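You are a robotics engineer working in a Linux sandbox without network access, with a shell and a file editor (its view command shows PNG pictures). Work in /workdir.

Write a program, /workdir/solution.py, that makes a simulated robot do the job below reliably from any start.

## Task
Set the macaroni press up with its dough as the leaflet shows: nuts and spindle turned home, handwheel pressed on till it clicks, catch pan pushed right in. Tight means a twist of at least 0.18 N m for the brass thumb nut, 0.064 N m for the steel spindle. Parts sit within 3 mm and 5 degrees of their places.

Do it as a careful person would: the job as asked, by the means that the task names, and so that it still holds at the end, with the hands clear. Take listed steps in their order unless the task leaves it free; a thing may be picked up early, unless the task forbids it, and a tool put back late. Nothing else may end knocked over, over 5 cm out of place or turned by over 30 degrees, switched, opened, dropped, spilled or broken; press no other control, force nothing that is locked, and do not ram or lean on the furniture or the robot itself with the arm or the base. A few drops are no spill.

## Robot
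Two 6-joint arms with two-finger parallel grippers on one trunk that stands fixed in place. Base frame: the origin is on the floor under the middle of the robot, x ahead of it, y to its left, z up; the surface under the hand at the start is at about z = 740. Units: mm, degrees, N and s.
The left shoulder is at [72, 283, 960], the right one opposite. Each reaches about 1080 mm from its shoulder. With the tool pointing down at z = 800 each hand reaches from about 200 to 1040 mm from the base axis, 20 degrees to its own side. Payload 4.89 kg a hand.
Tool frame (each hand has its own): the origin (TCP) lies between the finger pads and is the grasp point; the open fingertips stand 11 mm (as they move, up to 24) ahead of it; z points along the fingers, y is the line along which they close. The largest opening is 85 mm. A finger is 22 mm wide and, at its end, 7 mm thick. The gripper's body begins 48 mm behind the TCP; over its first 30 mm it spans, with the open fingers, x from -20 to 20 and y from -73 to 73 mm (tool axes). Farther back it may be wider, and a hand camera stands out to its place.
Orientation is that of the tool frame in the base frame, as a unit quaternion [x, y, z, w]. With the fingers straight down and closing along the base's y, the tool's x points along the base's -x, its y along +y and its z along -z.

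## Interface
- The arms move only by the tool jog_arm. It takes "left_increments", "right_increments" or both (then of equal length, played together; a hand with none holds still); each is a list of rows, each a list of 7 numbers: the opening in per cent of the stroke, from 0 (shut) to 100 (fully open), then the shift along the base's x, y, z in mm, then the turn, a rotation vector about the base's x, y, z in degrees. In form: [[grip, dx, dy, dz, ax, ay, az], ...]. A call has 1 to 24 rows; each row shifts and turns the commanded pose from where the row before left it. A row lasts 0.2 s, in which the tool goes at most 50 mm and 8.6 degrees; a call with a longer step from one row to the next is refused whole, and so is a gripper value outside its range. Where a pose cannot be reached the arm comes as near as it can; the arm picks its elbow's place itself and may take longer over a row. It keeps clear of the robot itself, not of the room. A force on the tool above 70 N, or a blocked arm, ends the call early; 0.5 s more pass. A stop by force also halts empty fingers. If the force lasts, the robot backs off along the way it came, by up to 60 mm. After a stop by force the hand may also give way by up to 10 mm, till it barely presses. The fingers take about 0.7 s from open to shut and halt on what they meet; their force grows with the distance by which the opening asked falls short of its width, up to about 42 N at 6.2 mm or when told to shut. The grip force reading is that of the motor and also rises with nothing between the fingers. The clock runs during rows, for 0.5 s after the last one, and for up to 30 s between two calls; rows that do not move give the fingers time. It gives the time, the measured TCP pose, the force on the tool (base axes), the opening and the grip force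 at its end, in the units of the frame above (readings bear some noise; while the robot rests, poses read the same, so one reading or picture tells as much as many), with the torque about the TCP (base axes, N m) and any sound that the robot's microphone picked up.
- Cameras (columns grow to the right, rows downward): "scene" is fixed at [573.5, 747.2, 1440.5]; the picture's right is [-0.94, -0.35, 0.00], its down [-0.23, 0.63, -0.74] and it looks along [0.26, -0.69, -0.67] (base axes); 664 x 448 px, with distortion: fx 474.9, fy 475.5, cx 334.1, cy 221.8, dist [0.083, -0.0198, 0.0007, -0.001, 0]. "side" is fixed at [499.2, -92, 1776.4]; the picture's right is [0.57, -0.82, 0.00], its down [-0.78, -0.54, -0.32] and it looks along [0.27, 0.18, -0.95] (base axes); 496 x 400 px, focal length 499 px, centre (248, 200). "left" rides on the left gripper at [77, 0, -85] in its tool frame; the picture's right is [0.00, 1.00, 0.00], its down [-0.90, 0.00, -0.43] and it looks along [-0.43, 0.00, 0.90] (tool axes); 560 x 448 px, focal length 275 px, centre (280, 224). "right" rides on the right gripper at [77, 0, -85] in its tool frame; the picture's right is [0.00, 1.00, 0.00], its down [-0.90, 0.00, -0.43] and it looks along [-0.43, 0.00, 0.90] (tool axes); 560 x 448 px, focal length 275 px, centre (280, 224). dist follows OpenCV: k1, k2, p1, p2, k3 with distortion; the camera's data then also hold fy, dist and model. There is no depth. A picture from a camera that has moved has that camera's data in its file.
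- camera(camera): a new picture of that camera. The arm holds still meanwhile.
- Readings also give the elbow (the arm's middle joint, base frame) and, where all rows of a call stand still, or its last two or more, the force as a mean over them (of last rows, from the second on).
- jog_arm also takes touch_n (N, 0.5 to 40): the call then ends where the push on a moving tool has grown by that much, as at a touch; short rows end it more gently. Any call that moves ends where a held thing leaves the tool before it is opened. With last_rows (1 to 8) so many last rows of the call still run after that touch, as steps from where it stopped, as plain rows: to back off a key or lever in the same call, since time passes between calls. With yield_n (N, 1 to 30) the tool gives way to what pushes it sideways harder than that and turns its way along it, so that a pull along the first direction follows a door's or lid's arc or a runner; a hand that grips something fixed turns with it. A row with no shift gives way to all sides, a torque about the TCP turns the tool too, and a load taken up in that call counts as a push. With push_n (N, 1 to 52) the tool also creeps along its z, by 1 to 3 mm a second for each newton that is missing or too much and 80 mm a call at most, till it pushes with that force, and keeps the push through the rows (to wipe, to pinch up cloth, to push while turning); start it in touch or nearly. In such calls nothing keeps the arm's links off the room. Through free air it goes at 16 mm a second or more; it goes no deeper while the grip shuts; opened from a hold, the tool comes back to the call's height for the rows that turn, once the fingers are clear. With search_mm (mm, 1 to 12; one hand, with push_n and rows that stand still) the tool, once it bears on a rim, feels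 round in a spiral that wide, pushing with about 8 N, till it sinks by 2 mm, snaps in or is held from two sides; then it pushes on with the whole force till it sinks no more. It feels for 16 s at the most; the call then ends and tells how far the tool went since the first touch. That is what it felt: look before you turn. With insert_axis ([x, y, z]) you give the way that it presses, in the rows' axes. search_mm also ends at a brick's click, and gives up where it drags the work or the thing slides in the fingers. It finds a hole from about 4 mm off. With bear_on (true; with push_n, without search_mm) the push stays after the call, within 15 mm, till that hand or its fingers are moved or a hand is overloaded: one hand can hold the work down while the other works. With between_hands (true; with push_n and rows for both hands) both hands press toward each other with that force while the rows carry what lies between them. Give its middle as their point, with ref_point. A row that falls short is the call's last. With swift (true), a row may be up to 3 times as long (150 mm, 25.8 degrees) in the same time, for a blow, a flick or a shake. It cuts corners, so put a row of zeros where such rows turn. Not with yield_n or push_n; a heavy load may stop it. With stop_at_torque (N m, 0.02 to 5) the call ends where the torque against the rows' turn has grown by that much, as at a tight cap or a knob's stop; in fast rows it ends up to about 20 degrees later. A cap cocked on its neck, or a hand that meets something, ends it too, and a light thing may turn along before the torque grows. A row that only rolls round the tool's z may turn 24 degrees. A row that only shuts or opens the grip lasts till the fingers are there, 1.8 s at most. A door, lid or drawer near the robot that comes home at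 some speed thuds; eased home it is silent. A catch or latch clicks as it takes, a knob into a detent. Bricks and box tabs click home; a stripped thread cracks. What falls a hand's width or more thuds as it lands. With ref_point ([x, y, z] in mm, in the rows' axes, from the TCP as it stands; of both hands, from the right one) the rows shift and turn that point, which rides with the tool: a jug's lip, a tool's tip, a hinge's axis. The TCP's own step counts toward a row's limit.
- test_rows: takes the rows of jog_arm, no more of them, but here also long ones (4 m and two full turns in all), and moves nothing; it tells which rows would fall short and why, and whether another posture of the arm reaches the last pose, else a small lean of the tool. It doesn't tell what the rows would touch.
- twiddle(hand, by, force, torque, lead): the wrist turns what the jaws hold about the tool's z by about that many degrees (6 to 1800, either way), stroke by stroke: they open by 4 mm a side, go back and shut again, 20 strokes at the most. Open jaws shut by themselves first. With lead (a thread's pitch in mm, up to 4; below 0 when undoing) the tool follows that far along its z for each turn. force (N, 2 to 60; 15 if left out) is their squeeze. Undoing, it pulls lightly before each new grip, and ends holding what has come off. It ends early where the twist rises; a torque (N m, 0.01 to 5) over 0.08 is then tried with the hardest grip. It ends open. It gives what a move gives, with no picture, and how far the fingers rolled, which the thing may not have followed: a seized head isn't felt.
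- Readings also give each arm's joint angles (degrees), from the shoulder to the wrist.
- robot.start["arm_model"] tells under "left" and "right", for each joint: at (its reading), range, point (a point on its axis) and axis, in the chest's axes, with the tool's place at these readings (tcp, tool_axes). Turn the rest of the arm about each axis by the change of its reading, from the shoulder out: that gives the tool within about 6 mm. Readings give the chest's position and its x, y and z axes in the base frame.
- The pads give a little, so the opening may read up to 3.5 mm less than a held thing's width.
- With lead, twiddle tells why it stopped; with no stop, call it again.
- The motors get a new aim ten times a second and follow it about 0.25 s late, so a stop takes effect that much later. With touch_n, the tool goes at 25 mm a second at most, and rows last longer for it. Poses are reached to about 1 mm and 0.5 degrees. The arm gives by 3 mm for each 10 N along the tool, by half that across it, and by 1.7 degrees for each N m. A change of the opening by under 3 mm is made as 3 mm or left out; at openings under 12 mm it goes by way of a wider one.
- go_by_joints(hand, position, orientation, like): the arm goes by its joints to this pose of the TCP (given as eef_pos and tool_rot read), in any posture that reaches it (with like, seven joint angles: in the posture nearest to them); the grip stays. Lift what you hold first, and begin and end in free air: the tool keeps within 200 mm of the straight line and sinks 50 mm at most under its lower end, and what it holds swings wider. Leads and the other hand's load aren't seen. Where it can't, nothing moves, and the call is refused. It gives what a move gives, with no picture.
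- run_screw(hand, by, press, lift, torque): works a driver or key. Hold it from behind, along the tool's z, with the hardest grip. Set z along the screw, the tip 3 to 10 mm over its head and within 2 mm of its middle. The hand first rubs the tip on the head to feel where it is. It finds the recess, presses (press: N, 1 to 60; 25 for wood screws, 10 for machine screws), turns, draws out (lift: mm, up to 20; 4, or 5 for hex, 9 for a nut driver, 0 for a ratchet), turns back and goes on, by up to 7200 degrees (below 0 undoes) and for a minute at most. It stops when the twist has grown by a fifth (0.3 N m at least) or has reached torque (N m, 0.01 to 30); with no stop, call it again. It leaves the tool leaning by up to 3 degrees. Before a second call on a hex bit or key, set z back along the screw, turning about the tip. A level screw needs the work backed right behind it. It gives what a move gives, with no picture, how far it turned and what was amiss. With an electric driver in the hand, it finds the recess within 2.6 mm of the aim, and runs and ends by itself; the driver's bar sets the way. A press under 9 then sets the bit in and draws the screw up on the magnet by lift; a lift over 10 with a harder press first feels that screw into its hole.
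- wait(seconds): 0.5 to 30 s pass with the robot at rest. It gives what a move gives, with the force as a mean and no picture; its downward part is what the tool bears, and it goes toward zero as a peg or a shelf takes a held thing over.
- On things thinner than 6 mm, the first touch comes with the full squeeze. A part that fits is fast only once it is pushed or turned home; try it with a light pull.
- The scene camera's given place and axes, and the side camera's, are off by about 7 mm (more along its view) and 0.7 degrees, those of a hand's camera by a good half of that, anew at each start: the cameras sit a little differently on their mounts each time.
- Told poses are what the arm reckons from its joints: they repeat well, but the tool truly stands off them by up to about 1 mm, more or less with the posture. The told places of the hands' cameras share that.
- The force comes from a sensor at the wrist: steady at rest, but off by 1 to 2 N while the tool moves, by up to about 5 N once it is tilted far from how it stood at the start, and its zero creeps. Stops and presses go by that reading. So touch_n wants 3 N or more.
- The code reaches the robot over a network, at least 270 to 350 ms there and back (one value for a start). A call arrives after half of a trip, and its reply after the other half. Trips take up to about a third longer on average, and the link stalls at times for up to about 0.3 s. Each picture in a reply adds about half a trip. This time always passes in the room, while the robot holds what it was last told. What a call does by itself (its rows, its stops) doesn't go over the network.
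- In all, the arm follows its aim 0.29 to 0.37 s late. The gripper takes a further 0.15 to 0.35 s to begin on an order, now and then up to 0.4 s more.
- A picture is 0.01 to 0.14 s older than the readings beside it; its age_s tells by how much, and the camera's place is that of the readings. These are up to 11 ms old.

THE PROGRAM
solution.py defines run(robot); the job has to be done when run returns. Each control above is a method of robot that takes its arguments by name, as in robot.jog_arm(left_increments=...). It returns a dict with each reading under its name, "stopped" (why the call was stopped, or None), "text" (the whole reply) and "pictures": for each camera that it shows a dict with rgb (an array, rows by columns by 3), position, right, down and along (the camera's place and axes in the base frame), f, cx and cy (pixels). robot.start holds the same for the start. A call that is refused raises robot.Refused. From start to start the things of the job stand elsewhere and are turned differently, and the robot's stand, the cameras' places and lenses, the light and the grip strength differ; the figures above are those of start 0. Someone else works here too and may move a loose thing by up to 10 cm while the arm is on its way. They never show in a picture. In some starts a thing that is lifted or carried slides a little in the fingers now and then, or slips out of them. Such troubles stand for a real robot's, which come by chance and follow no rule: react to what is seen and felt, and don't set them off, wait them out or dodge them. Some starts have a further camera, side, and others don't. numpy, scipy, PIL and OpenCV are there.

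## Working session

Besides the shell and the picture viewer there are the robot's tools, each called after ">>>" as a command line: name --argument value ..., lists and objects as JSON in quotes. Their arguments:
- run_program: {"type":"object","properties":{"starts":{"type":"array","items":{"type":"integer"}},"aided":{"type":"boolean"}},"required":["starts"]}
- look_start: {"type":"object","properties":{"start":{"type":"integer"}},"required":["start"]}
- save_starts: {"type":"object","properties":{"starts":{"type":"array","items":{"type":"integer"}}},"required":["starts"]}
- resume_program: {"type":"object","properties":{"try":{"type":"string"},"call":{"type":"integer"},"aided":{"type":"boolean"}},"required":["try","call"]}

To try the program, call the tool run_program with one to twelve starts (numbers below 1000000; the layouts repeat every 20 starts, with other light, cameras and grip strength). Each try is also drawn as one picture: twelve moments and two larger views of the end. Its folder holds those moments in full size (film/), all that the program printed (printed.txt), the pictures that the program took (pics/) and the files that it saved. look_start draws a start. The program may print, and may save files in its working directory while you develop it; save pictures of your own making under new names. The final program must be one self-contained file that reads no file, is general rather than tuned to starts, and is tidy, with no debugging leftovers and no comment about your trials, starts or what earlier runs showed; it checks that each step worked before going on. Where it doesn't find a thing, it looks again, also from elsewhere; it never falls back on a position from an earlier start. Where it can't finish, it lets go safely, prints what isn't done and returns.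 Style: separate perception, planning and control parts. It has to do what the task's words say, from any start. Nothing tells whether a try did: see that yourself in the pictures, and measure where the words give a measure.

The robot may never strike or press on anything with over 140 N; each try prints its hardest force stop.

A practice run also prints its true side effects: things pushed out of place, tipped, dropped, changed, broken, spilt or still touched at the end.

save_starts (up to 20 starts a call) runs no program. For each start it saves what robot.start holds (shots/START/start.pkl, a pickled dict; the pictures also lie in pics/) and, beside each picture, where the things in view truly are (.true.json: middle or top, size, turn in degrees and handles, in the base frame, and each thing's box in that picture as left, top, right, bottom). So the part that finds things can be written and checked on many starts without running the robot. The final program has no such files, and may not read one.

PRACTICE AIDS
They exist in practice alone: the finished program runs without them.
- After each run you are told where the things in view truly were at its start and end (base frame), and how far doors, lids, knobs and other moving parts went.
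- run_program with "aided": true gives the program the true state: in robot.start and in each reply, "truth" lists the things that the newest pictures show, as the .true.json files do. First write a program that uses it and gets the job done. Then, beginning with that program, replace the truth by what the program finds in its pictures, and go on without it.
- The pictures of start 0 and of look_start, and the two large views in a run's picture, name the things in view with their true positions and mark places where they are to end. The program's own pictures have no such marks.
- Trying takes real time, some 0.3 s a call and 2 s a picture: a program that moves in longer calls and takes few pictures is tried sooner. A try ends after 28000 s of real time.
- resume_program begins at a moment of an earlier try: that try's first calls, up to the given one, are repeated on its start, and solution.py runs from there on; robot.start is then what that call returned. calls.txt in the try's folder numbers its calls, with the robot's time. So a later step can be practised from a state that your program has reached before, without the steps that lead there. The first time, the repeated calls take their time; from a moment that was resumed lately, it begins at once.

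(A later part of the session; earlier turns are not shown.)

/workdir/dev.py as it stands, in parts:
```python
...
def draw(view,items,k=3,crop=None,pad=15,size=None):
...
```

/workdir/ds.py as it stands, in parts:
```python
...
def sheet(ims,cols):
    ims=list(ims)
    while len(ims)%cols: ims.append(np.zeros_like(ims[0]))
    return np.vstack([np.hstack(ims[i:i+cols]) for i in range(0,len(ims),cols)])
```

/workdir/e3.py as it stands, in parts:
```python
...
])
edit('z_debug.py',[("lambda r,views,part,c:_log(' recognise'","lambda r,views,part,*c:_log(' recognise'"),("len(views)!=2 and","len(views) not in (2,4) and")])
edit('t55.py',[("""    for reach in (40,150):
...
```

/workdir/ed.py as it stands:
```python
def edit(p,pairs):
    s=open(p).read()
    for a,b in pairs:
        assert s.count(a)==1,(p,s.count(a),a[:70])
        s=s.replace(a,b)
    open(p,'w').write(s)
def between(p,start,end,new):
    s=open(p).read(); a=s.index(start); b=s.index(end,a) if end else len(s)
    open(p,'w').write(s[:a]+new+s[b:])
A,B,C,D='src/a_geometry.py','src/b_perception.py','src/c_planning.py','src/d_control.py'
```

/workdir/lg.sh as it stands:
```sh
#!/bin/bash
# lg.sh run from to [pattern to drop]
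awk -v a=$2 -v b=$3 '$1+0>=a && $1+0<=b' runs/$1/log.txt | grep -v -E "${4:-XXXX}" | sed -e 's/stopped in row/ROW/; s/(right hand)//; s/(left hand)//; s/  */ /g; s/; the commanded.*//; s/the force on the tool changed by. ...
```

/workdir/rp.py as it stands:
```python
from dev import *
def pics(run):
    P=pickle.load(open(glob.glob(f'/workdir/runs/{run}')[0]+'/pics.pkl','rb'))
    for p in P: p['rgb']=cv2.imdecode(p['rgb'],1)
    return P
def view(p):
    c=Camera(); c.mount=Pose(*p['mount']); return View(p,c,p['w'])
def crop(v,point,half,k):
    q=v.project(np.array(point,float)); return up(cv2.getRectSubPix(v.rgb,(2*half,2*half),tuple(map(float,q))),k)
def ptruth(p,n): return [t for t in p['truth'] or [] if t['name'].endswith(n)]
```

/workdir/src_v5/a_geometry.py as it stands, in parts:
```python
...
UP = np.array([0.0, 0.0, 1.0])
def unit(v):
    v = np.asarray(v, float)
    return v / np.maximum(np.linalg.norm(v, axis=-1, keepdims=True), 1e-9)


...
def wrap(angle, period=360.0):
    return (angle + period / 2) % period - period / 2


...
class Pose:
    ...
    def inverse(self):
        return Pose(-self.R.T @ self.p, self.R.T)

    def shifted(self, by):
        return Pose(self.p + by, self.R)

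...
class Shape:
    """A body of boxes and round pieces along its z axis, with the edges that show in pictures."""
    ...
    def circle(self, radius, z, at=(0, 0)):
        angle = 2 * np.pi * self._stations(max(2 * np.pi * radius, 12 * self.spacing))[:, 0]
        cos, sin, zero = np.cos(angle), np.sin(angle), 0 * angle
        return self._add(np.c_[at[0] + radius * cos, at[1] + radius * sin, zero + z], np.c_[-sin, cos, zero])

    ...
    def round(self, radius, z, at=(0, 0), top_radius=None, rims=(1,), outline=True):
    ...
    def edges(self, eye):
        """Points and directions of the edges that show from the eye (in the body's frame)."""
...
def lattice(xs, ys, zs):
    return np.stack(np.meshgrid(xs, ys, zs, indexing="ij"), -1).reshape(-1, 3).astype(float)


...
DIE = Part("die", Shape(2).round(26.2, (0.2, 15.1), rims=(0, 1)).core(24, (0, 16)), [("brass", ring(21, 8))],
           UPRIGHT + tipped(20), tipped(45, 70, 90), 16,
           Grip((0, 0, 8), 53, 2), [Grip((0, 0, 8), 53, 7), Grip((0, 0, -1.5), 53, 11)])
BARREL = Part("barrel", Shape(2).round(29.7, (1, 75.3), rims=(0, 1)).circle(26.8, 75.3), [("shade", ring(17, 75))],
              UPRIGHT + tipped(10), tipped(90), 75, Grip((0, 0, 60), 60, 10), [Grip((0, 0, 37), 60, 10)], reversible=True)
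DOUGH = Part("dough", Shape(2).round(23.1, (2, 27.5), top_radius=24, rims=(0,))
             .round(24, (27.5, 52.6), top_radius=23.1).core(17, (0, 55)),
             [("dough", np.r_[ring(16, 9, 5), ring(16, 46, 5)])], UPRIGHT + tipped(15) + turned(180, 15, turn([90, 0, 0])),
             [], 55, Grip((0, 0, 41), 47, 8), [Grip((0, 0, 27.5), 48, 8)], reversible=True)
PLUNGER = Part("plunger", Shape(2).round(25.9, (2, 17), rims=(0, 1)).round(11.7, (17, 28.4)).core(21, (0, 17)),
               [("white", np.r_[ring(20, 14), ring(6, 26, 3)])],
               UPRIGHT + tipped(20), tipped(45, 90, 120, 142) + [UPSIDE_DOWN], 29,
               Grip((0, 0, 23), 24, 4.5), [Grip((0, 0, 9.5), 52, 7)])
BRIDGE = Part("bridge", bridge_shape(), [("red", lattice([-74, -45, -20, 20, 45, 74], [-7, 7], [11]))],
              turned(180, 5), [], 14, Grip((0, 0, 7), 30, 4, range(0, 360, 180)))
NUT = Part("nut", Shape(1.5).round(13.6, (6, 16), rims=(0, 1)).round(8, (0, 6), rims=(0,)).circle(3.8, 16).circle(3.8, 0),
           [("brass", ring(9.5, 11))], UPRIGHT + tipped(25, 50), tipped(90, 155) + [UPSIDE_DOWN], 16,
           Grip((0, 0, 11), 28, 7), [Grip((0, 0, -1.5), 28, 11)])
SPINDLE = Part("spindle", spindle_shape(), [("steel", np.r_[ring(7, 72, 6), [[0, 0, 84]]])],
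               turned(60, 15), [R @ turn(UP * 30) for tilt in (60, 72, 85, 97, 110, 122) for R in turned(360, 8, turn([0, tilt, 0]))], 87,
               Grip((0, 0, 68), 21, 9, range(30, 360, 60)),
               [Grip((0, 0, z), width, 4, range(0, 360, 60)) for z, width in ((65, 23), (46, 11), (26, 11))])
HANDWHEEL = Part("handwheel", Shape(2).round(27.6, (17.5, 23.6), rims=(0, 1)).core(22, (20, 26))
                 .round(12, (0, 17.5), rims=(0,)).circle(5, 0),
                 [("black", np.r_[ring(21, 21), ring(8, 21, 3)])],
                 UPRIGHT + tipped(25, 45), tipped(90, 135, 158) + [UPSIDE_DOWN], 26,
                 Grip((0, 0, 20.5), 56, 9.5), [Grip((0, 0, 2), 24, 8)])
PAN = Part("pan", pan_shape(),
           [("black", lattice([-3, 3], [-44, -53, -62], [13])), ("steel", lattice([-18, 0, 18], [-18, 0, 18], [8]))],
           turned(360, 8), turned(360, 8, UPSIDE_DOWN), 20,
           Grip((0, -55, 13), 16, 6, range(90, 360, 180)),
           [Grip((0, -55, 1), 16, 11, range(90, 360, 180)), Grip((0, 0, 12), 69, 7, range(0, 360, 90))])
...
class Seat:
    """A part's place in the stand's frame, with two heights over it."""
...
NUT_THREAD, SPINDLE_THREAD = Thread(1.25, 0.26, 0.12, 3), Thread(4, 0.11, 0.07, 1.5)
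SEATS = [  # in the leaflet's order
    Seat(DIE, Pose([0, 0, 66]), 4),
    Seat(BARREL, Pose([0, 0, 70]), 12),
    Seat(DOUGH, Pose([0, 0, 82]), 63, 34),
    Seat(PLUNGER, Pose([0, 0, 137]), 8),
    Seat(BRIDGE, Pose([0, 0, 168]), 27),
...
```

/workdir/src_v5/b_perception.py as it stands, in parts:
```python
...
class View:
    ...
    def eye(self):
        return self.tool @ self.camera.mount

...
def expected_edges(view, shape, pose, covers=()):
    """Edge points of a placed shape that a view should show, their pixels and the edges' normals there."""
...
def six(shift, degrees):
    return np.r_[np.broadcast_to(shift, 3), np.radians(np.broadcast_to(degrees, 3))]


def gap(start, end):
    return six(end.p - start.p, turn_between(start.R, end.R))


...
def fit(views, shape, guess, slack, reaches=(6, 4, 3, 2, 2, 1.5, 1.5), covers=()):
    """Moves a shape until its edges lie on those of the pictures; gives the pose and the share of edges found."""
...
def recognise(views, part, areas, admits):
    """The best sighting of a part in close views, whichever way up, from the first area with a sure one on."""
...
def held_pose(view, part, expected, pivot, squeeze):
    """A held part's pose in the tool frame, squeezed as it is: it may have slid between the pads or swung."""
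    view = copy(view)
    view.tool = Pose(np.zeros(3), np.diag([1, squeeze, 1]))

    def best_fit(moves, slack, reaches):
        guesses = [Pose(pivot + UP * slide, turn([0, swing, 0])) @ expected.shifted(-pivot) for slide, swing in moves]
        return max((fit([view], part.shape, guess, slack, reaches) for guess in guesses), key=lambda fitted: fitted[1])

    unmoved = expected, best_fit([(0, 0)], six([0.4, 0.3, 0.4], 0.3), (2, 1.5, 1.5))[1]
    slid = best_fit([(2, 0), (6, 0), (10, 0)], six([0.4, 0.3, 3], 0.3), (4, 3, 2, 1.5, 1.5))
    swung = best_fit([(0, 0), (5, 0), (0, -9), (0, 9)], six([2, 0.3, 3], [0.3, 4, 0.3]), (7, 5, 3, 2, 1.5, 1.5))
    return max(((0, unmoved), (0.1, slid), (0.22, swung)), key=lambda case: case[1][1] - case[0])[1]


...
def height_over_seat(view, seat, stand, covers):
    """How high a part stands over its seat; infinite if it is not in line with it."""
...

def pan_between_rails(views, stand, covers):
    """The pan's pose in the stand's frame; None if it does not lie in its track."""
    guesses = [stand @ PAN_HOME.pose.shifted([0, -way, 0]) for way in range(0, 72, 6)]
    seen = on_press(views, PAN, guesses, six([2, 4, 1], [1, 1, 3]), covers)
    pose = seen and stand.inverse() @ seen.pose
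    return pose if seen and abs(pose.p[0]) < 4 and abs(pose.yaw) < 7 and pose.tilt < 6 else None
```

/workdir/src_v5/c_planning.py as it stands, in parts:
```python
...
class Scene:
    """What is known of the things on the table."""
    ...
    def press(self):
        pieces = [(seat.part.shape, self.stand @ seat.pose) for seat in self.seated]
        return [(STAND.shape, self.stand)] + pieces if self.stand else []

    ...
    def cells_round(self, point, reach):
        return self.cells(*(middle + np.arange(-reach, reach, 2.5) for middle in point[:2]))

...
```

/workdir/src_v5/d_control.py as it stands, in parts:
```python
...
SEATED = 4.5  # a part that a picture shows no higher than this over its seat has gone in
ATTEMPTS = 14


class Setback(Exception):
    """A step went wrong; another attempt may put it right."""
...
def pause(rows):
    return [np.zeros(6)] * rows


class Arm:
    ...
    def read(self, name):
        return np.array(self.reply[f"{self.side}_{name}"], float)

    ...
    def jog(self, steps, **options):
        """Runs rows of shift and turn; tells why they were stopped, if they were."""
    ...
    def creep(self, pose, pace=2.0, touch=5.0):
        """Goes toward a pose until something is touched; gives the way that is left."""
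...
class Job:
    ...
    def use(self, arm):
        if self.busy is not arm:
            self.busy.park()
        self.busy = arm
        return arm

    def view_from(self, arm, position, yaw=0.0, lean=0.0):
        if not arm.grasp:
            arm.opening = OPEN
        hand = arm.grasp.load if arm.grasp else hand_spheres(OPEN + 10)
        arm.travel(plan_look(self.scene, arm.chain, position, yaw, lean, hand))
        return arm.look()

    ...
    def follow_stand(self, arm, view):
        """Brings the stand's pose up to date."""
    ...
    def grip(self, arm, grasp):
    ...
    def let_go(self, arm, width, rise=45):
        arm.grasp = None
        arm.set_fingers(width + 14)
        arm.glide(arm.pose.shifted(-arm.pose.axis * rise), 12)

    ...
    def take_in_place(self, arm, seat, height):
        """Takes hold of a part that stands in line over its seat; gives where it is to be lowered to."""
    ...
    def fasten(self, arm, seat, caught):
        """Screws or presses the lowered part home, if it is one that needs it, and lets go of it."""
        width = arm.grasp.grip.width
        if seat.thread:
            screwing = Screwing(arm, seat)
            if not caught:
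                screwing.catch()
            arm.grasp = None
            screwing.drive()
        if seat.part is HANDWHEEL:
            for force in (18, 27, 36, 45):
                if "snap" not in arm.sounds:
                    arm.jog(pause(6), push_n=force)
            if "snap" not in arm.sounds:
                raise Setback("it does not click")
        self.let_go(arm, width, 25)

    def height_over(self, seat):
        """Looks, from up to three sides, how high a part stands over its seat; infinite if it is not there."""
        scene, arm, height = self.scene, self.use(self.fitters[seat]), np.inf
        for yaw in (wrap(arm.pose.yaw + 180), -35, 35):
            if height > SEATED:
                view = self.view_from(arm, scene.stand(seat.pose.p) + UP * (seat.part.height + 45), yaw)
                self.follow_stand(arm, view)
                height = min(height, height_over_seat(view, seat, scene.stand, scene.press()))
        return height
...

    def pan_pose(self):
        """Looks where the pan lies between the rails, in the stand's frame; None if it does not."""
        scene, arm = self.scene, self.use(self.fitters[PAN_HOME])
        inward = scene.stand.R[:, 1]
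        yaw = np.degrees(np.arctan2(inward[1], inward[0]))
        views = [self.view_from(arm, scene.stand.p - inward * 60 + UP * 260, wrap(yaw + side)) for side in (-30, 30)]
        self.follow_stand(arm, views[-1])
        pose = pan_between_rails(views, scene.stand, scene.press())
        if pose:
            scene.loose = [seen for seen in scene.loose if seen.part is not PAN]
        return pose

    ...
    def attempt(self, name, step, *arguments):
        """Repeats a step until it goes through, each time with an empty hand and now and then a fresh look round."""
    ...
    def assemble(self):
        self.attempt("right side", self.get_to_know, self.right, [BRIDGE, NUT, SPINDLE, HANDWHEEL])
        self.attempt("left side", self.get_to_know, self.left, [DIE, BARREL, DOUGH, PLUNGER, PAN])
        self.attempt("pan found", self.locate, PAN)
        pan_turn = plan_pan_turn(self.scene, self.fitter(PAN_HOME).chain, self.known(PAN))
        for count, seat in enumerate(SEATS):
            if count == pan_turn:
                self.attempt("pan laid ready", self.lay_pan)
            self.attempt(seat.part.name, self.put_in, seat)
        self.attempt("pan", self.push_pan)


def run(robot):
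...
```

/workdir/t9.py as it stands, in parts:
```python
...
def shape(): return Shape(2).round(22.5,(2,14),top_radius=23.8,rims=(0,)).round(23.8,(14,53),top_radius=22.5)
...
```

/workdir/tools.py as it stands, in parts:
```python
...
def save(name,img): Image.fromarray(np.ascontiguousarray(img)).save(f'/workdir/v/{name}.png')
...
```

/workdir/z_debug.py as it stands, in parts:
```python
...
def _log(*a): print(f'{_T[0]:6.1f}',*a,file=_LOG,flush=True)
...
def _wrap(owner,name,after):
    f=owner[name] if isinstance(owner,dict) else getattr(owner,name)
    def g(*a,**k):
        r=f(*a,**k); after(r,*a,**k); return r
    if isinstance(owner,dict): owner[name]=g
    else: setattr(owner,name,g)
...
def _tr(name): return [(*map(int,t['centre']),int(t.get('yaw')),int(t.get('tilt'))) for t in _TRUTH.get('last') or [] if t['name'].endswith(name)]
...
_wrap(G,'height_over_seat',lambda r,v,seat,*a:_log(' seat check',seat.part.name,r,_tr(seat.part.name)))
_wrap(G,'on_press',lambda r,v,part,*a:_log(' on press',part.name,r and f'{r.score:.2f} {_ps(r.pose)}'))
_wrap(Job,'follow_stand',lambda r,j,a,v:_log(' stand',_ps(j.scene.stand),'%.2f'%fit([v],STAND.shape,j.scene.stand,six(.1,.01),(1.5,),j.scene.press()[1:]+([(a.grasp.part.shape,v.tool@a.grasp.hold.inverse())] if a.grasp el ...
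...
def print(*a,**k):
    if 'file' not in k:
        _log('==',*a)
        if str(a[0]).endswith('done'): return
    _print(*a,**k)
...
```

```bash
cd /workdir && W=200 ./lg.sh 030_start186 1122 1160 'look #'; W=220 ./lg.sh 030_start186 1060 1077; grep -n "missed it" runs/030_start189/log.txt runs/030_start196/log.txt
```

```text
1122.7 jog l n8 p[644.8 -0.8 849.8] roll76 w16.0/0 ff50.5 F[ 0.4 -1.5 0.2] Mz-0.02 
1127.9 jog l n21 {'touch_n': 5.0} p[645.5 -1.5 788.4] roll76 w16.0/0 ff50.8 F[ 0.6 -1.4 0.3] Mz-0.01 
1129.3 jog l n2 p[645.5 -1.5 788.5] roll76 w16.0/0 ff50.9 F[ 0.6 -1.3 0.1] Mz-0.01 
1131.4 jog l n10 {'touch_n': 5.0} p[645.1 -12.6 787.6] roll75 w16.0/0 ff50.7 F[ 0.7 -0.7 -0.6] Mz-0.04 ROW 7 : TOUCH
1131.4 == pan: it meets the press
1132.8 jog l n2 p[645.3 -12.6 788.1] roll75 w16.0/0 ff50.2 F[ 0.4 -0.3 -0.8] Mz-0.07 
1135.2 jog l n11 {'touch_n': 12} p[644.6 -9.4 805.6] roll75 w16.0/0 ff50.7 F[ 0.6 -0.7 -0.1] Mz-0.06 ROW 8 : TOUCH
1137.9 jog l n17 {'touch_n': 3} p[644.9 -9.8 777.4] roll75 w16.0/0 ff51.0 F[ 0.3 -0.9 0.9] Mz-0.02 ROW 9 : TOUCH
1139.5 jog l n1 p[644.9 -9.8 777.5] roll75 w28.0/28 ff0.0 F[ 0.3 -0.7 1.2] Mz-0.02 
1142.1 jog l n8 {'touch_n': 12} p[645.4 6.2 803.1] roll77 w28.0/28 ff0.0 F[ 0. -1.3 0.1] Mz-0.04 
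1143.4 jog l n2 p[645.4 6.2 803. ] roll77 w28.0/28 ff0.0 F[ 0. -1.2 0. ] Mz-0.04 
1147.5 jog l n16 p[640.3 -87.9 999.2] roll92 w85.1/85 ff0.0 F[ 0.1 -1.1 0. ] Mz0.01 
1151.4 jog l n12 p[640.6 -88.6 999.6] roll32 w85.1/85 ff0.1 F[ 0.1 -0.6 0.3] Mz0.0 
1151.4 stand [ 637.1 -149.3 739.5] y177 t0.0 0.68
1151.4 on press pan 0.64 [640.6 -83.1 754.5] y177 t1.6
1151.4 pan on stand [ 0.3 -66.3 15. ] y0 t1.6 []
1151.4 plan_pan_push 0.14 [638.1 -60.2 786.1] y87 t157.7
1151.4 plan_pan_push 0.46 [626.3 -66.2 785.2] y-175 t139.0
1158.8 jog l n1 p[640.6 -88.6 999.6] roll32 w0.0/0 ff41.1 F[ 0.1 -0.6 0.1] Mz0.0 
1062.1 jog r n13 p[ 430.4 -419.8 1040.1] roll-22 w85.1/85 ff0.0 F[ 0.2 0.8 -0.8] Mz0.01 
1067.1 jog l n20 p[743.7 203.9 892.5] roll33 w85.1/85 ff0.0 F[ 0.2 -1. 0.2] Mz0.02 
1067.1 look #92 l [ 0.1 0.1 -0.3]
1071.2 jog l n13 p[743.8 203.9 892.5] roll-47 w85.1/85 ff0.1 F[ 0.6 -1. 0.3] Mz0.01 
1071.2 look #93 l [-0.3 0.5 -0.4]
1071.2 recognise pan [92, 93] 0.73 ev213 t11 [742.3 224.7 756.8] []
1077.0 jog l n15 p[770. 173.5 892.6] roll-139 w85.1/85 ff0.0 F[ 0.8 -0.7 -0.2] Mz0.01 
1077.0 look #94 l [-0.5 0.3 -0.3]
runs/030_start189/log.txt:218: 374.6 == plunger: the fingers missed it
runs/030_start196/log.txt:536: 988.9 == handwheel: the fingers missed it
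```

```bash
cd /workdir && cat > t62.py <<'E'
from rp import *
P=pics('030_start186')
vs=[view(P[i]) for i in (92,93,94,95,96)]
sc=Scene(); sc.stand=Pose(*P[92]['stand'])
f=recognise(vs[:2],PAN,[sc.cells_round([743,204],70)],sc.admits); print(f.score,f.pose.tilt,f.middle)
for v in vs: print(fit([v],PAN.shape,f.pose,six(.01,.01),(1.5,))[1], gap(f.pose,fit([v],PAN.shape,f.pose,six(2,2))[0])*[1,1,1,57,57,57])
ims=[draw(v,[(PAN.shape,f.pose)],2,size=440) for v in vs]
for i in (97,): ims.append(cv2.getRectSubPix(up(P[i]['rgb'],1),(440,440),(280,224)))
save('a',sheet(ims,3))
E
OMP_NUM_THREADS=1 python t62.py; W=200 ./lg.sh 030_start189 355 380; W=200 ./lg.sh 030_start196 972 992
```

```text
0.7237016535711606 10.52555620925118 [742.32 224.71 756.78]
0.7343878400137427 [ 0.62 -0.22 -0.61 -0.53 -1.34  0.21]
0.7612224266966443 [-0.23  0.12  0.06  0.24  0.29 -0.03]
0.5946464132766354 [ 1.24 -1.2   1.7  -0.19 -0.2   0.72]
0.6442157449133339 [ 2.   -0.63 -0.58 -0.   -1.1   0.04]
0.626755824144266 [ 0.29 -0.24  0.31  0.96  1.87  0.33]
 356.5 jog l n11 p[641.3 215.3 893. ] roll33 w84.8/85 ff0.0 F[-0.4 0. 0.1] Mz0.02 
 356.5 look #43 l [-0.6 -1.4 0.2]
 360.9 jog l n14 p[641.1 213.9 891.8] roll-47 w84.8/85 ff0.1 F[-0.1 1.1 -0.2] Mz0.01 
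 360.9 look #44 l [-0.4 1.1 -0.1]
 360.9 recognise plunger [43, 44] 0.86 ev183 t0 [641.4 214.6 763.8] []
 360.9 grasp 0.00 grip (0, 0, 23) lean 0 spare 20 [641.4 214.6 791.9] y170 t180.0
 367.2 jog l n14 p[641.7 214.3 841.9] roll3 w43.9/44 ff0.0 F[-0.8 -0.3 1. ] Mz0.01 
 367.2 look #45 l [-0.2 -0.5 0.1]
 371.4 jog l n13 {'touch_n': 5.0} p[641.2 214.4 793.2] roll2 w43.9/44 ff0.0 F[-0.3 -0.3 0.3] Mz0.02 
 372.8 jog l n2 p[641.3 214.5 793.3] roll2 w43.9/44 ff0.0 F[-0.4 -0.2 0.3] Mz0.02 
 374.6 jog l n1 p[641.2 214.5 793.3] roll2 w0.0/0 ff29.3 F[-0.4 -0.4 0.5] Mz0.02 
 374.6 == plunger: the fingers missed it
 376.1 jog l n2 p[641.3 214.5 793.3] roll2 w0.0/0 ff28.9 F[-0.5 -0.7 0.3] Mz0.01 
 377.7 jog l n1 p[641.2 214.5 793.3] roll2 w12.1/12 ff0.0 F[-0.3 -0.2 0.3] Mz0.02 
 976.0 jog r n13 p[ 635.8 -154.4 892.5] roll53 w84.8/85 ff0.0 F[-0.4 -0.2 -0.6] Mz-0.01 
 976.0 look #83 r [ 0.1 -0.3 -0. ]
 976.0 recognise handwheel [82, 83] 0.86 ev134 t0 [ 634.3 -154.6 762. ] []
 976.0 grasp 0.01 grip (0, 0, 20.5) lean 0 spare 20 [ 634.3 -154.6 779.7] y153 t180.0
 981.2 jog r n9 p[ 633.9 -154.4 829.7] roll39 w76.0/76 ff0.0 F[-0.4 0. 0.6] Mz0.02 
 981.2 look #84 r [ 0.2 -0.6 0.1]
 985.3 jog r n13 {'touch_n': 5.0} p[ 634.7 -154.6 780.2] roll39 w76.0/76 ff0.2 F[ 0.2 -0.3 -0.3] Mz0.02 
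 986.7 jog r n2 p[ 634.8 -154.6 780.3] roll39 w76.0/76 ff0.1 F[ 0.1 -0.3 -0.1] Mz0.01 
 988.9 jog r n1 p[ 634.7 -154.6 780.2] roll39 w0.0/0 ff39.8 F[ 0.2 -0.3 -0.2] Mz0.01 
 988.9 == handwheel: the fingers missed it
 990.4 jog r n2 p[ 634.7 -154.6 780.2] roll39 w0.0/0 ff40.0 F[ 0.1 0. -0.3] Mz0.01 
 991.9 jog r n1 p[ 634.7 -154.6 780.3] roll39 w12.0/12 ff0.0 F[ 0.2 -0.2 -0.2] Mz0.01 
```

View /workdir/v/a.png

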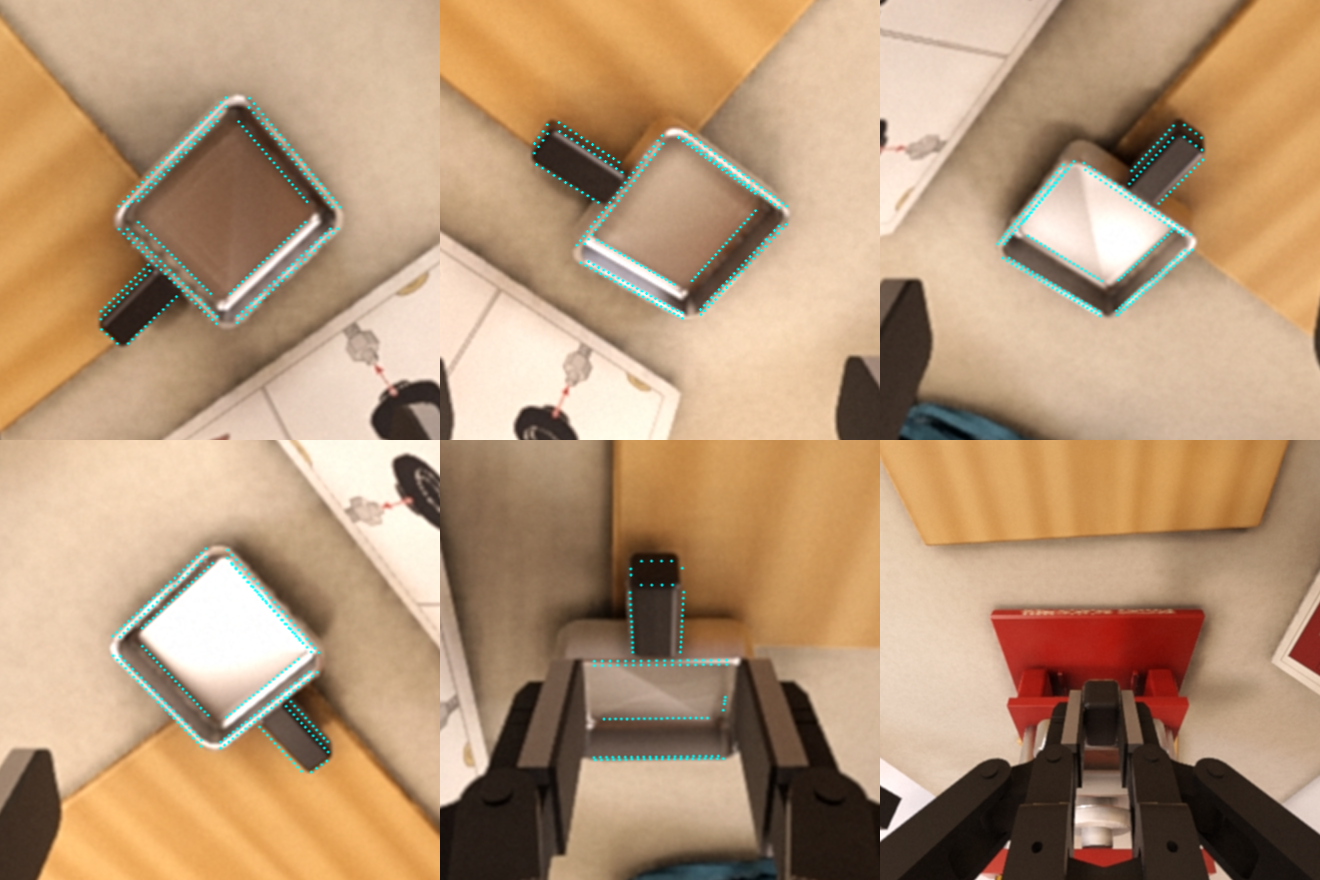

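```bash
cd /workdir && for s in 180 182 189 191 195; do awk '/lowered handwheel/{f=1} f{print} /== handwheel: done/{f=0}' runs/030_start$s/log.txt | sed -e 's/  */ /g' | cut -c1-130; done; cat > t62.py <<'E'
from rp import *
ims=[]
for r in sorted(glob.glob('runs/030_*')):
    P=pics(r.split('/')[-1])
    for i,p in enumerate(P):
        if p['held'] and p['held'][0]=='pan':
            v=view(p); hold=Pose(*p['held'][1:]); e=hold.inverse()
            pose,s=held_pose(v,PAN,e,e(PAN.grip.middle),1)
            n=[len(expected_edges(v,PAN.shape,v.tool@q)[0]) for q in (e,pose)]
            print(r[-3:],i,n,'%.2f %.2f'%(fit([v],PAN.shape,v.tool@e,six(.4,.3),(2,1.5,1.5))[1],s),gap(e,pose)*[1,1,1,57,57,57])
            if r.endswith('186') or len(ims)<2: ims+=[draw(v,[(PAN.shape,v.tool@q)],3,size=420) for q in (e,pose)]
save('a',sheet(ims,4))
E
OMP_NUM_THREADS=1 python t62.py
```

```text
 902.2 lowered handwheel [-0.2 -0.2 1.9] []
 904.4 jog r n6 {'push_n': 18} p[ 723. 16.2 1015.4] roll1 w55.6/0 ff45.0 F[-1.5 -0.2 17.4] Mz-0.02 
 906.6 jog r n6 {'push_n': 27} p[ 723. 16.2 1015.3] roll1 w55.6/0 ff46.2 F[-2.3 -0.7 26.5] Mz-0.01 
 908.9 jog r n6 {'push_n': 36} p[ 722.7 15.8 1014.5] roll1 w55.6/0 ff45.5 F[-3.9 -4.1 35.2] Mz-0.02 snap
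 911.2 jog r n1 p[ 722.7 15.6 1014.6] roll1 w69.9/70 ff0.0 F[ 0.1 0.9 -0.3] Mz-0.01 
 913.5 jog r n6 p[ 722.8 16.8 1019.2] roll1 w69.9/70 ff0.1 F[ 0.4 1. -0.7] Mz-0.03 
 913.5 == handwheel: done
 751.9 lowered handwheel [0.4 0.3 0.3] []
 754.0 jog r n6 {'push_n': 18} p[ 688.3 -149.7 1014.7] roll-5 w55.7/0 ff45.2 F[-0.3 0.2 16.4] Mz0.02 
 756.0 jog r n6 {'push_n': 27} p[ 688.3 -149.7 1013.5] roll-5 w55.7/0 ff45.4 F[-4.9 -1.6 26.1] Mz0.05 snap
 758.4 jog r n1 p[ 688.2 -149.8 1013.5] roll-5 w70.1/70 ff0.1 F[-1.3 -0.1 -0.1] Mz0.03 
 760.5 jog r n6 p[ 688.4 -149.7 1024.7] roll-5 w70.1/70 ff0.2 F[-1.3 0.8 0.1] Mz-0.01 
 760.5 == handwheel: done
1030.1 lowered handwheel [0.5 0.6 0.4] []
1032.3 jog r n6 {'push_n': 18} p[ 659.2 24.8 1014.3] roll-4 w55.6/0 ff35.4 F[-2.5 -1.1 18.6] Mz0.04 
1034.6 jog r n6 {'push_n': 27} p[ 659.2 24.8 1014.1] roll-4 w55.6/0 ff35.4 F[-3.3 -2. 26. ] Mz0.04 
1036.8 jog r n6 {'push_n': 36} p[ 659.1 24.5 1013.4] roll-4 w55.6/0 ff35.7 F[-7.4 -3.8 35.7] Mz0.05 snap
1039.2 jog r n1 p[ 659. 24.4 1013.5] roll-4 w70.0/70 ff0.0 F[-0.3 0.4 -0.3] Mz0.05 
1041.4 jog r n6 p[ 659.4 24.8 1019.4] roll-4 w70.0/70 ff0.1 F[-0.3 0.7 -0.8] Mz0.02 
1041.4 == handwheel: done
1221.5 lowered handwheel [ 0.3 -0.4 0.4] []
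1223.7 jog r n6 {'push_n': 18} p[ 674.7 -48.2 1013.4] roll3 w55.7/0 ff29.4 F[-5. -5.3 16.8] Mz0.03 
1225.8 jog r n6 {'push_n': 27} p[ 674.3 -48.4 1012.5] roll3 w55.7/0 ff30.0 F[-6.6 -7.9 26.6] Mz0.01 snap
1228.2 jog r n1 p[ 674.3 -48.6 1012.6] roll3 w70.0/70 ff0.1 F[-1.2 0.1 -0.2] Mz0.04 
1230.4 jog r n6 p[ 674.2 -46.8 1023.3] roll3 w70.0/70 ff0.1 F[-0.9 -1. -0.8] Mz0.02 
1230.4 == handwheel: done
 845.8 lowered handwheel [ 0.7 -5.1 2.6] []
 848.1 jog r n6 {'push_n': 18} p[ 606. -54.7 1014.9] roll5 w55.6/0 ff33.4 F[-4.7 11.3 18.5] Mz0.01 
 850.4 jog r n6 {'push_n': 27} p[ 605.7 -54.2 1013.6] roll5 w55.6/0 ff34.0 F[-7. 12.5 26.6] Mz-0.01 snap
 853.5 jog r n1 p[ 604.9 -51.4 1013.1] roll6 w69.9/70 ff0.0 F[0.6 0.4 0. ] Mz-0.01 
 855.9 jog r n6 p[ 607. -59.6 1026.1] roll5 w69.9/70 ff0.2 F[ 0. 1. -0.8] Mz-0.01 
 855.9 == handwheel: done
180 77 [34, 34] 0.53 0.53 [0. 0. 0. 0. 0. 0.]
182 65 [37, 37] 0.51 0.51 [0. 0. 0. 0. 0. 0.]
185 79 [35, 35] 0.41 0.68 [-0.59 -0.   -0.27 -0.01 -1.64  0.01]
186 97 [37, 38] 0.21 0.70 [ 5.48 -0.    6.73 -0.01 12.39  0.01]
189 88 [33, 33] 0.50 0.50 [0. 0. 0. 0. 0. 0.]
191 120 [35, 35] 0.43 0.70 [ 0.23 -0.   -1.39 -0.   -1.43 -0.  ]
192 67 [36, 36] 0.40 0.54 [-0.19  0.    3.41  0.    0.17 -0.  ]
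194 70 [40, 40] 0.42 0.42 [0. 0. 0. 0. 0. 0.]
195 69 [34, 34] 0.64 0.64 [0. 0. 0. 0. 0. 0.]
196 94 [258, 258] 0.68 0.68 [0. 0. 0. 0. 0. 0.]
```

View /workdir/v/a.png

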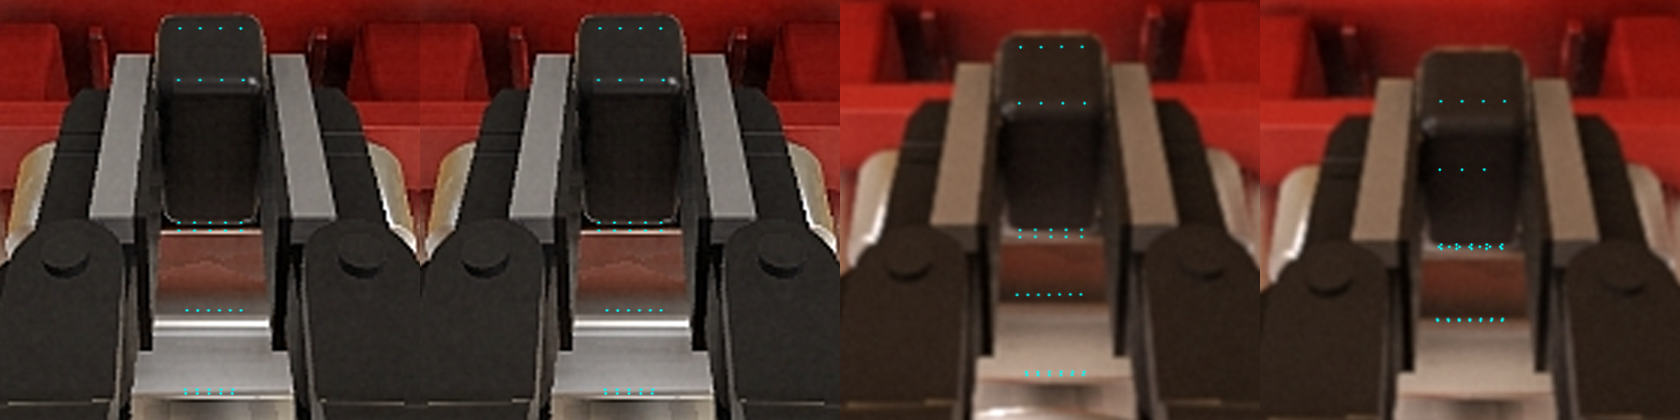

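```bash
cd /workdir && cat > t62.py <<'E'
from rp import *
from collections import defaultdict
D=defaultdict(list); PARTS={p.name:p for p in (DIE,BARREL,DOUGH,PLUNGER,BRIDGE,NUT,SPINDLE,HANDWHEEL,PAN)}
for r in sorted(glob.glob('runs/030_*')):
    for p in pics(r.split('/')[-1]):
        if p['held']:
            v=view(p); part=PARTS[p['held'][0]]; e=v.tool@Pose(*p['held'][1:]).inverse()
            n=len(expected_edges(v,part.shape,e)[0]); N=len(part.shape.edges(e.inverse()(v.eye.p))[0])
            D[part.name].append((n,round(n/N,2)))
for k,v in D.items(): print(k,sorted(v)[:4],sorted(v)[-2:])
E
OMP_NUM_THREADS=1 python t62.py; grep -h " held " runs/030_*/log.txt | awk '{$1="";print}' | grep -v "\[ *-*0\. *-*0\. *-*0\. *-*0\. *-*0\. *-*0\. *\]" | awk -F'[][]' '{split($2,a," "); if (a[5]^2>9 || a[1]^2>4) print}' | cut -c1-110
```

```text
die [(82, 0.62), (82, 0.62), (82, 0.62), (83, 0.63)] [(89, 0.68), (89, 0.68)]
barrel [(193, 0.66), (193, 0.66), (200, 0.69), (200, 0.69)] [(207, 0.71), (207, 0.71)]
dough [(41, 0.57), (65, 0.55), (66, 0.55), (66, 0.55)] [(96, 0.63), (97, 0.64)]
plunger [(105, 0.59), (105, 0.59), (107, 0.61), (107, 0.61)] [(115, 0.65), (115, 0.65)]
bridge [(89, 0.56), (100, 0.59), (100, 0.59), (102, 0.64)] [(120, 0.71), (120, 0.71)]
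nut [(57, 0.51), (57, 0.51), (58, 0.52), (59, 0.53)] [(68, 0.61), (87, 0.61)]
spindle [(127, 0.68), (127, 0.68), (128, 0.67), (128, 0.67)] [(132, 0.69), (132, 0.69)]
handwheel [(85, 0.64), (85, 0.66), (85, 0.66), (86, 0.67)] [(88, 0.68), (90, 0.65)]
pan [(33, 0.13), (34, 0.13), (34, 0.13), (35, 0.14)] [(40, 0.17), (258, 0.92)]
 jog l n1 p[649. 177.4 803.4] roll5 w44.5/44 ff1.8 F[-0.6 -0.5 0.9] Mz0.01 stopped in row 1 (left hand): the h
 jog l n1 p[540. 423.8 772.9] roll-35 w44.8/44 ff1.6 F[-5. -0.4 -1.4] Mz0.55 stopped in row 1 (left hand): the
 held dough 0.71 [-3.35 0.18 1.63 -0.06 -3.76 0.05] at [541.4 499.7 798.5] t3 []
 jog l n1 p[538.1 497.6 794. ] roll-5 w44.4/44 ff1.3 F[-0.5 0.6 -0.8] Mz0.02 stopped in row 1 (left hand): the
 held handwheel 0.73 [-0.02 0.01 -1.45 0.05 -3.25 0. ] at [ 676.2 0.7 1017.5] t3 []
 jog l n6 p[521.2 73.6 800.6] roll1 w1.9/0 ff1.7 F[ 0.1 -0.5 -0.2] Mz0.0 stopped in row 6 (left hand): the hel
 jog l n10 p[449.2 74.7 796.7] roll-12 w40.3/0 ff0.2 F[ 1. -1. 0.] Mz0.0 stopped in row 10 (left hand): the he
 held pan 0.70 [ 5.48 -0. 6.73 -0.01 12.39 0.01] at [643.7 -68. 865.6] t12 []
 jog l n1 p[555.8 401.2 773.2] roll87 w44.5/44 ff1.7 F[0.3 1.9 0.6] Mz-0.03 stopped in row 1 (left hand): the 
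 held dough 0.61 [-5.08 0.03 1.94 -0.05 -6.49 0.04] at [483. 405.2 801.7] t7 []
 jog l n18 p[ 770.8 157.9 1016.8] roll5 w24.9/0 ff1.9 F[-0.1 -0.1 0.2] Mz0.01 stopped in row 8 (left hand): th
 held dough 0.64 [-4.68 0.36 2.61 -0.02 -8.59 0.01] at [525.1 375.6 798.9] t8 []
 jog l n1 p[523.9 375. 794.8] roll-4 w44.5/44 ff3.1 F[ 0.6 -0.3 0.2] Mz0.02 stopped in row 1 (left hand): the 
 jog r n32 p[ 644.9 -411.3 916.1] roll3 w0.0/0 ff24.0 F[-0.4 0.9 -0.9] Mz0.0 stopped in row 5 (right hand): th
 jog r n33 p[ 749.4 -392.8 995. ] roll0 w0.0/0 ff24.3 F[-0.7 0. -0.2] Mz0.01 stopped in row 11 (right hand): t
 jog r n16 p[ 791.1 -451. 800.7] roll17 w0.0/0 ff24.1 F[-0.2 -0.6 -1.2] Mz0.03 stopped in row 14 (right hand):
 jog l n1 p[578.8 261.9 803.4] roll-2 w53.6/44 ff0.0 F[-1. 1.1 -0.7] Mz-0.02 stopped in row 1 (left hand): the
 jog l n1 p[541.5 443.4 773.4] roll40 w44.4/44 ff3.3 F[-1.5 1.3 0.4] Mz0.0 stopped in row 1 (left hand): the h
 held dough 0.68 [-3.8 -0.02 0.15 -0.04 -6.82 0.03] at [495.3 397.5 800.3] t7 []
 jog r n31 p[706.5 -95.9 920.5] roll1 w0.0/0 ff31.4 F[-0.4 -0.2 0. ] Mz-0.01 stopped in row 5 (right hand): th
 jog l n1 p[610.6 243.9 803. ] roll-5 w52.8/44 ff1.5 F[0. 0.2 0.5] Mz0.01 stopped in row 1 (left hand): the he
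 jog l n17 p[475.3 254.9 901.8] roll40 w0.0/0 ff14.5 F[ 0.4 0.1 -0.2] Mz-0.02 stopped in row 5 (left hand): th
 jog l n21 p[ 504.4 312.6 1001.5] roll-5 w43.2/44 ff0.0 F[ 0.6 0.6 -0.5] Mz0.0 stopped in row 11 (left hand): 
```

```bash
cd /workdir && python - <<'E'
from ed import *
edit(B,[('''    view.tool = Pose(np.zeros(3), np.diag([1, squeeze, 1]))

''','''    view.tool = Pose(np.zeros(3), np.diag([1, squeeze, 1]))
    if len(expected_edges(view, part.shape, expected)[0]) < 0.3 * len(part.shape.edges(expected.inverse()(view.eye.p))[0]):
        return expected, 0.0

'''),
('''def pan_between_rails(''','''def dough_offset(view, home):
    """How far, and to which side, the dough in the barrel stands off its place."""
    top = Shape(1).circle(23.1, 52.6)
    fits = [fit([view], top, home.shifted(by), six([2, 2, 0.3], 0.05), (2, 2, 1.5, 1.5))
            for by in lattice([-2, 0, 2], [-2, 0, 2], [0])]
    return (max(fits, key=lambda fitted: fitted[1])[0].p - home.p) * [1, 1, 0]


def pan_between_rails(''')])
edit(D,[('''            if "snap" not in arm.sounds:
                raise Setback("it does not click")
        self.let_go(arm, width, 25)

    def height_over(self, seat):
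        """Looks, from up to three sides, how high a part stands over its seat; infinite if it is not there."""
        scene, arm, height = self.scene, self.use(self.fitters[seat]), np.inf
        for yaw in (wrap(arm.pose.yaw + 180), -35, 35):
            if height > SEATED:
                view = self.view_from(arm, scene.stand(seat.pose.p) + UP * (seat.part.height + 45), yaw)
                self.follow_stand(arm, view)
                height = min(height, height_over_seat(view, seat, scene.stand, scene.press()))
        return height
''','''            arm.jog(pause(6), push_n=2, yield_n=3)
            if "snap" not in arm.sounds:
                raise Setback("it does not click")
        self.let_go(arm, width, 25)

    def view_of(self, seat, yaw=None):
        """A picture from just over a seat; without a yaw, the tool stays turned as it is."""
        arm = self.use(self.fitters[seat])
        view = self.view_from(arm, self.scene.stand(seat.pose.p) + UP * (seat.part.height + 45),
                              wrap(arm.pose.yaw + 180) if yaw is None else yaw)
        self.follow_stand(arm, view)
        return view

    def height_over(self, seat):
        """Looks, from up to three sides, how high a part stands over its seat; infinite if it is not there."""
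        height = np.inf
        for yaw in (None, -35, 35):
            if height > SEATED:
                view = self.view_of(seat, yaw)
                height = min(height, height_over_seat(view, seat, self.scene.stand, self.scene.press()))
        return height
'''),
('''    def pan_pose(self):
''','''    def centre_dough(self):
        """Brings dough that has settled against the barrel's wall nearer to the axis, by the play of barrel and die."""
        arm = self.fitters[DOUGH_SEAT]
        for _ in range(3):
            view = self.view_of(DOUGH_SEAT)
            offset = dough_offset(view, self.scene.stand @ DOUGH_SEAT.pose)
            if np.linalg.norm(offset) < CENTRED:
                break
            self.take_in_place(arm, BARREL_SEAT, 0)
            arm.grasp = None
            arm.creep(arm.pose.shifted(-3 * unit(offset)), 0.5, 12)
            self.let_go(arm, BARREL.grip.width, 25)

    def pan_pose(self):
'''),
('''            self.attempt(seat.part.name, self.put_in, seat)
''','''            self.attempt(seat.part.name, self.put_in, seat)
            if seat is DOUGH_SEAT:
                self.attempt("dough centred", self.centre_dough)
'''),
('''ATTEMPTS = 14
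''','''CENTRED = 2.3  # dough that a picture shows no farther than this from the axis is left as it is
ATTEMPTS = 14
''')])
edit(A,[('''SEATS = [  # in the leaflet's order
    Seat(DIE, Pose([0, 0, 66]), 4),
    Seat(BARREL, Pose([0, 0, 70]), 12),
    Seat(DOUGH, Pose([0, 0, 82]), 63, 34),
''','''BARREL_SEAT, DOUGH_SEAT = Seat(BARREL, Pose([0, 0, 70]), 12), Seat(DOUGH, Pose([0, 0, 82]), 63, 34)
SEATS = [  # in the leaflet's order
    Seat(DIE, Pose([0, 0, 66]), 4),
    BARREL_SEAT,
    DOUGH_SEAT,
''')])
s=open('z_debug.py').read()
s=s.replace("_wrap(G,'on_press'","_wrap(G,'dough_offset',lambda r,v,h:_log(' dough offset',r[:2].round(1),'|%.1f|'%np.linalg.norm(r),'barrel',(fit([v],BARREL.shape,h.shifted(-UP*12),six([1.5,1.5,.3],.05),(4,3,2,1.5,1.5))[0].p-h.p)[:2].round(1),_tr('dough'),_tr('barrel'),_tr('stand')))\n_wrap(G,'on_press'")
open('z_debug.py','w').write(s)
E
grep -n "Mz0.55" runs/030_*/log.txt | cut -c1-60; W=190 ./lg.sh 030_start185 205 250
```

```text
runs/030_start185/log.txt:155: 267.1   jog l n1  p[540.  423
 206.1 jog l n18 p[ 676.9 2.1 1015.4] roll-17 w60.0/0 ff34.6 F[-0.6 0.1 -2.9] Mz0.0 
 206.1 look #28 l [-0.2 -0. -0.2]
 206.1 held barrel 0.87 [0. 0. 0. 0. 0. 0.] at [676.5 2. 983.7] t0 []
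 206.1 stand [676.6 2.4 739.8] y173 t0.0 0.73
 209.9 jog l n11 p[676.9 2.8 900.8] roll-16 w60.0/0 ff35.0 F[-0.1 -0.1 -2.8] Mz0.01 
 209.9 look #29 l [-0.2 -0.4 -0. ]
 209.9 held barrel 0.81 [0. 0. 0. 0. 0. 0.] at [676.5 2.3 869.3] t0 []
 209.9 stand [676.3 2.6 739.5] y173 t0.0 0.80
 212.2 jog l n3 p[677.1 2.7 898.9] roll-16 w60.0/0 ff35.1 F[-0.3 0.2 -2.5] Mz0.02 
 215.5 jog l n11 {'touch_n': 5.0} p[676.5 2.3 879.1] roll-16 w60.0/0 ff34.9 F[ 0.2 -1. 0. ] Mz0.02 
 216.9 jog l n2 p[676.4 2.4 879.1] roll-16 w60.0/0 ff34.9 F[-0.4 -0.8 0.5] Mz0.03 
 216.9 lowered barrel [-0.2 -0.2 0.6] []
 218.5 jog l n1 p[676.3 2.6 877.8] roll-16 w74.4/74 ff0.1 F[-0.2 0.2 0.6] Mz0.04 
 220.6 jog l n6 p[676.1 2.5 902.9] roll-16 w74.4/74 ff0.1 F[ 0.5 -0.3 0. ] Mz0.0 
 222.7 jog l n5 p[677.3 2.6 929.3] roll-16 w85.2/85 ff0.0 F[-0.1 -0.1 0.2] Mz0.01 
 222.7 look #30 l [-0.3 -0.6 -0.1]
 222.7 stand [676.4 2.4 739.7] y173 t0.0 0.65
 222.7 on press barrel 0.82 [675.3 2.1 810.4] y173 t0.5
 222.7 seat check barrel 0.6719864490539749 []
 222.7 == barrel: done
 227.5 jog l n16 p[541.7 413.7 893.1] roll-25 w85.2/85 ff0.0 F[-0.6 -0.7 0.5] Mz0.01 
 227.5 look #31 l [-0.5 -0. -0.3]
 231.9 jog l n14 p[541.8 413.8 892.1] roll55 w85.2/85 ff0.0 F[-0.7 -0.1 0.5] Mz0.02 
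 231.9 look #32 l [-0.1 -0.8 0.1]
 231.9 recognise dough [31, 32] 0.55 ev56 t90 [541.7 414.2 763.9] []
 237.8 jog l n16 p[568.5 444. 892.4] roll148 w85.2/85 ff0.1 F[-0.8 0. 0.4] Mz0.0 
 237.8 look #33 l [-0.6 -0.5 0.1]
 247.6 jog l n36 p[568.1 384.7 892.5] roll-118 w85.2/85 ff0.0 F[-0.3 0.6 -0.1] Mz0.0 
 247.6 look #34 l [-0.7 -0.3 -0.5]
 247.6 recognise dough [31, 32, 33, 34] 0.53 ev101 t90 [541.7 413.9 763.8] []
 247.6 grasp 0.88 grip (0, 0, 27.5) lean 45 spare 20 [539.4 423.4 772.9] y-106 t133.1
```

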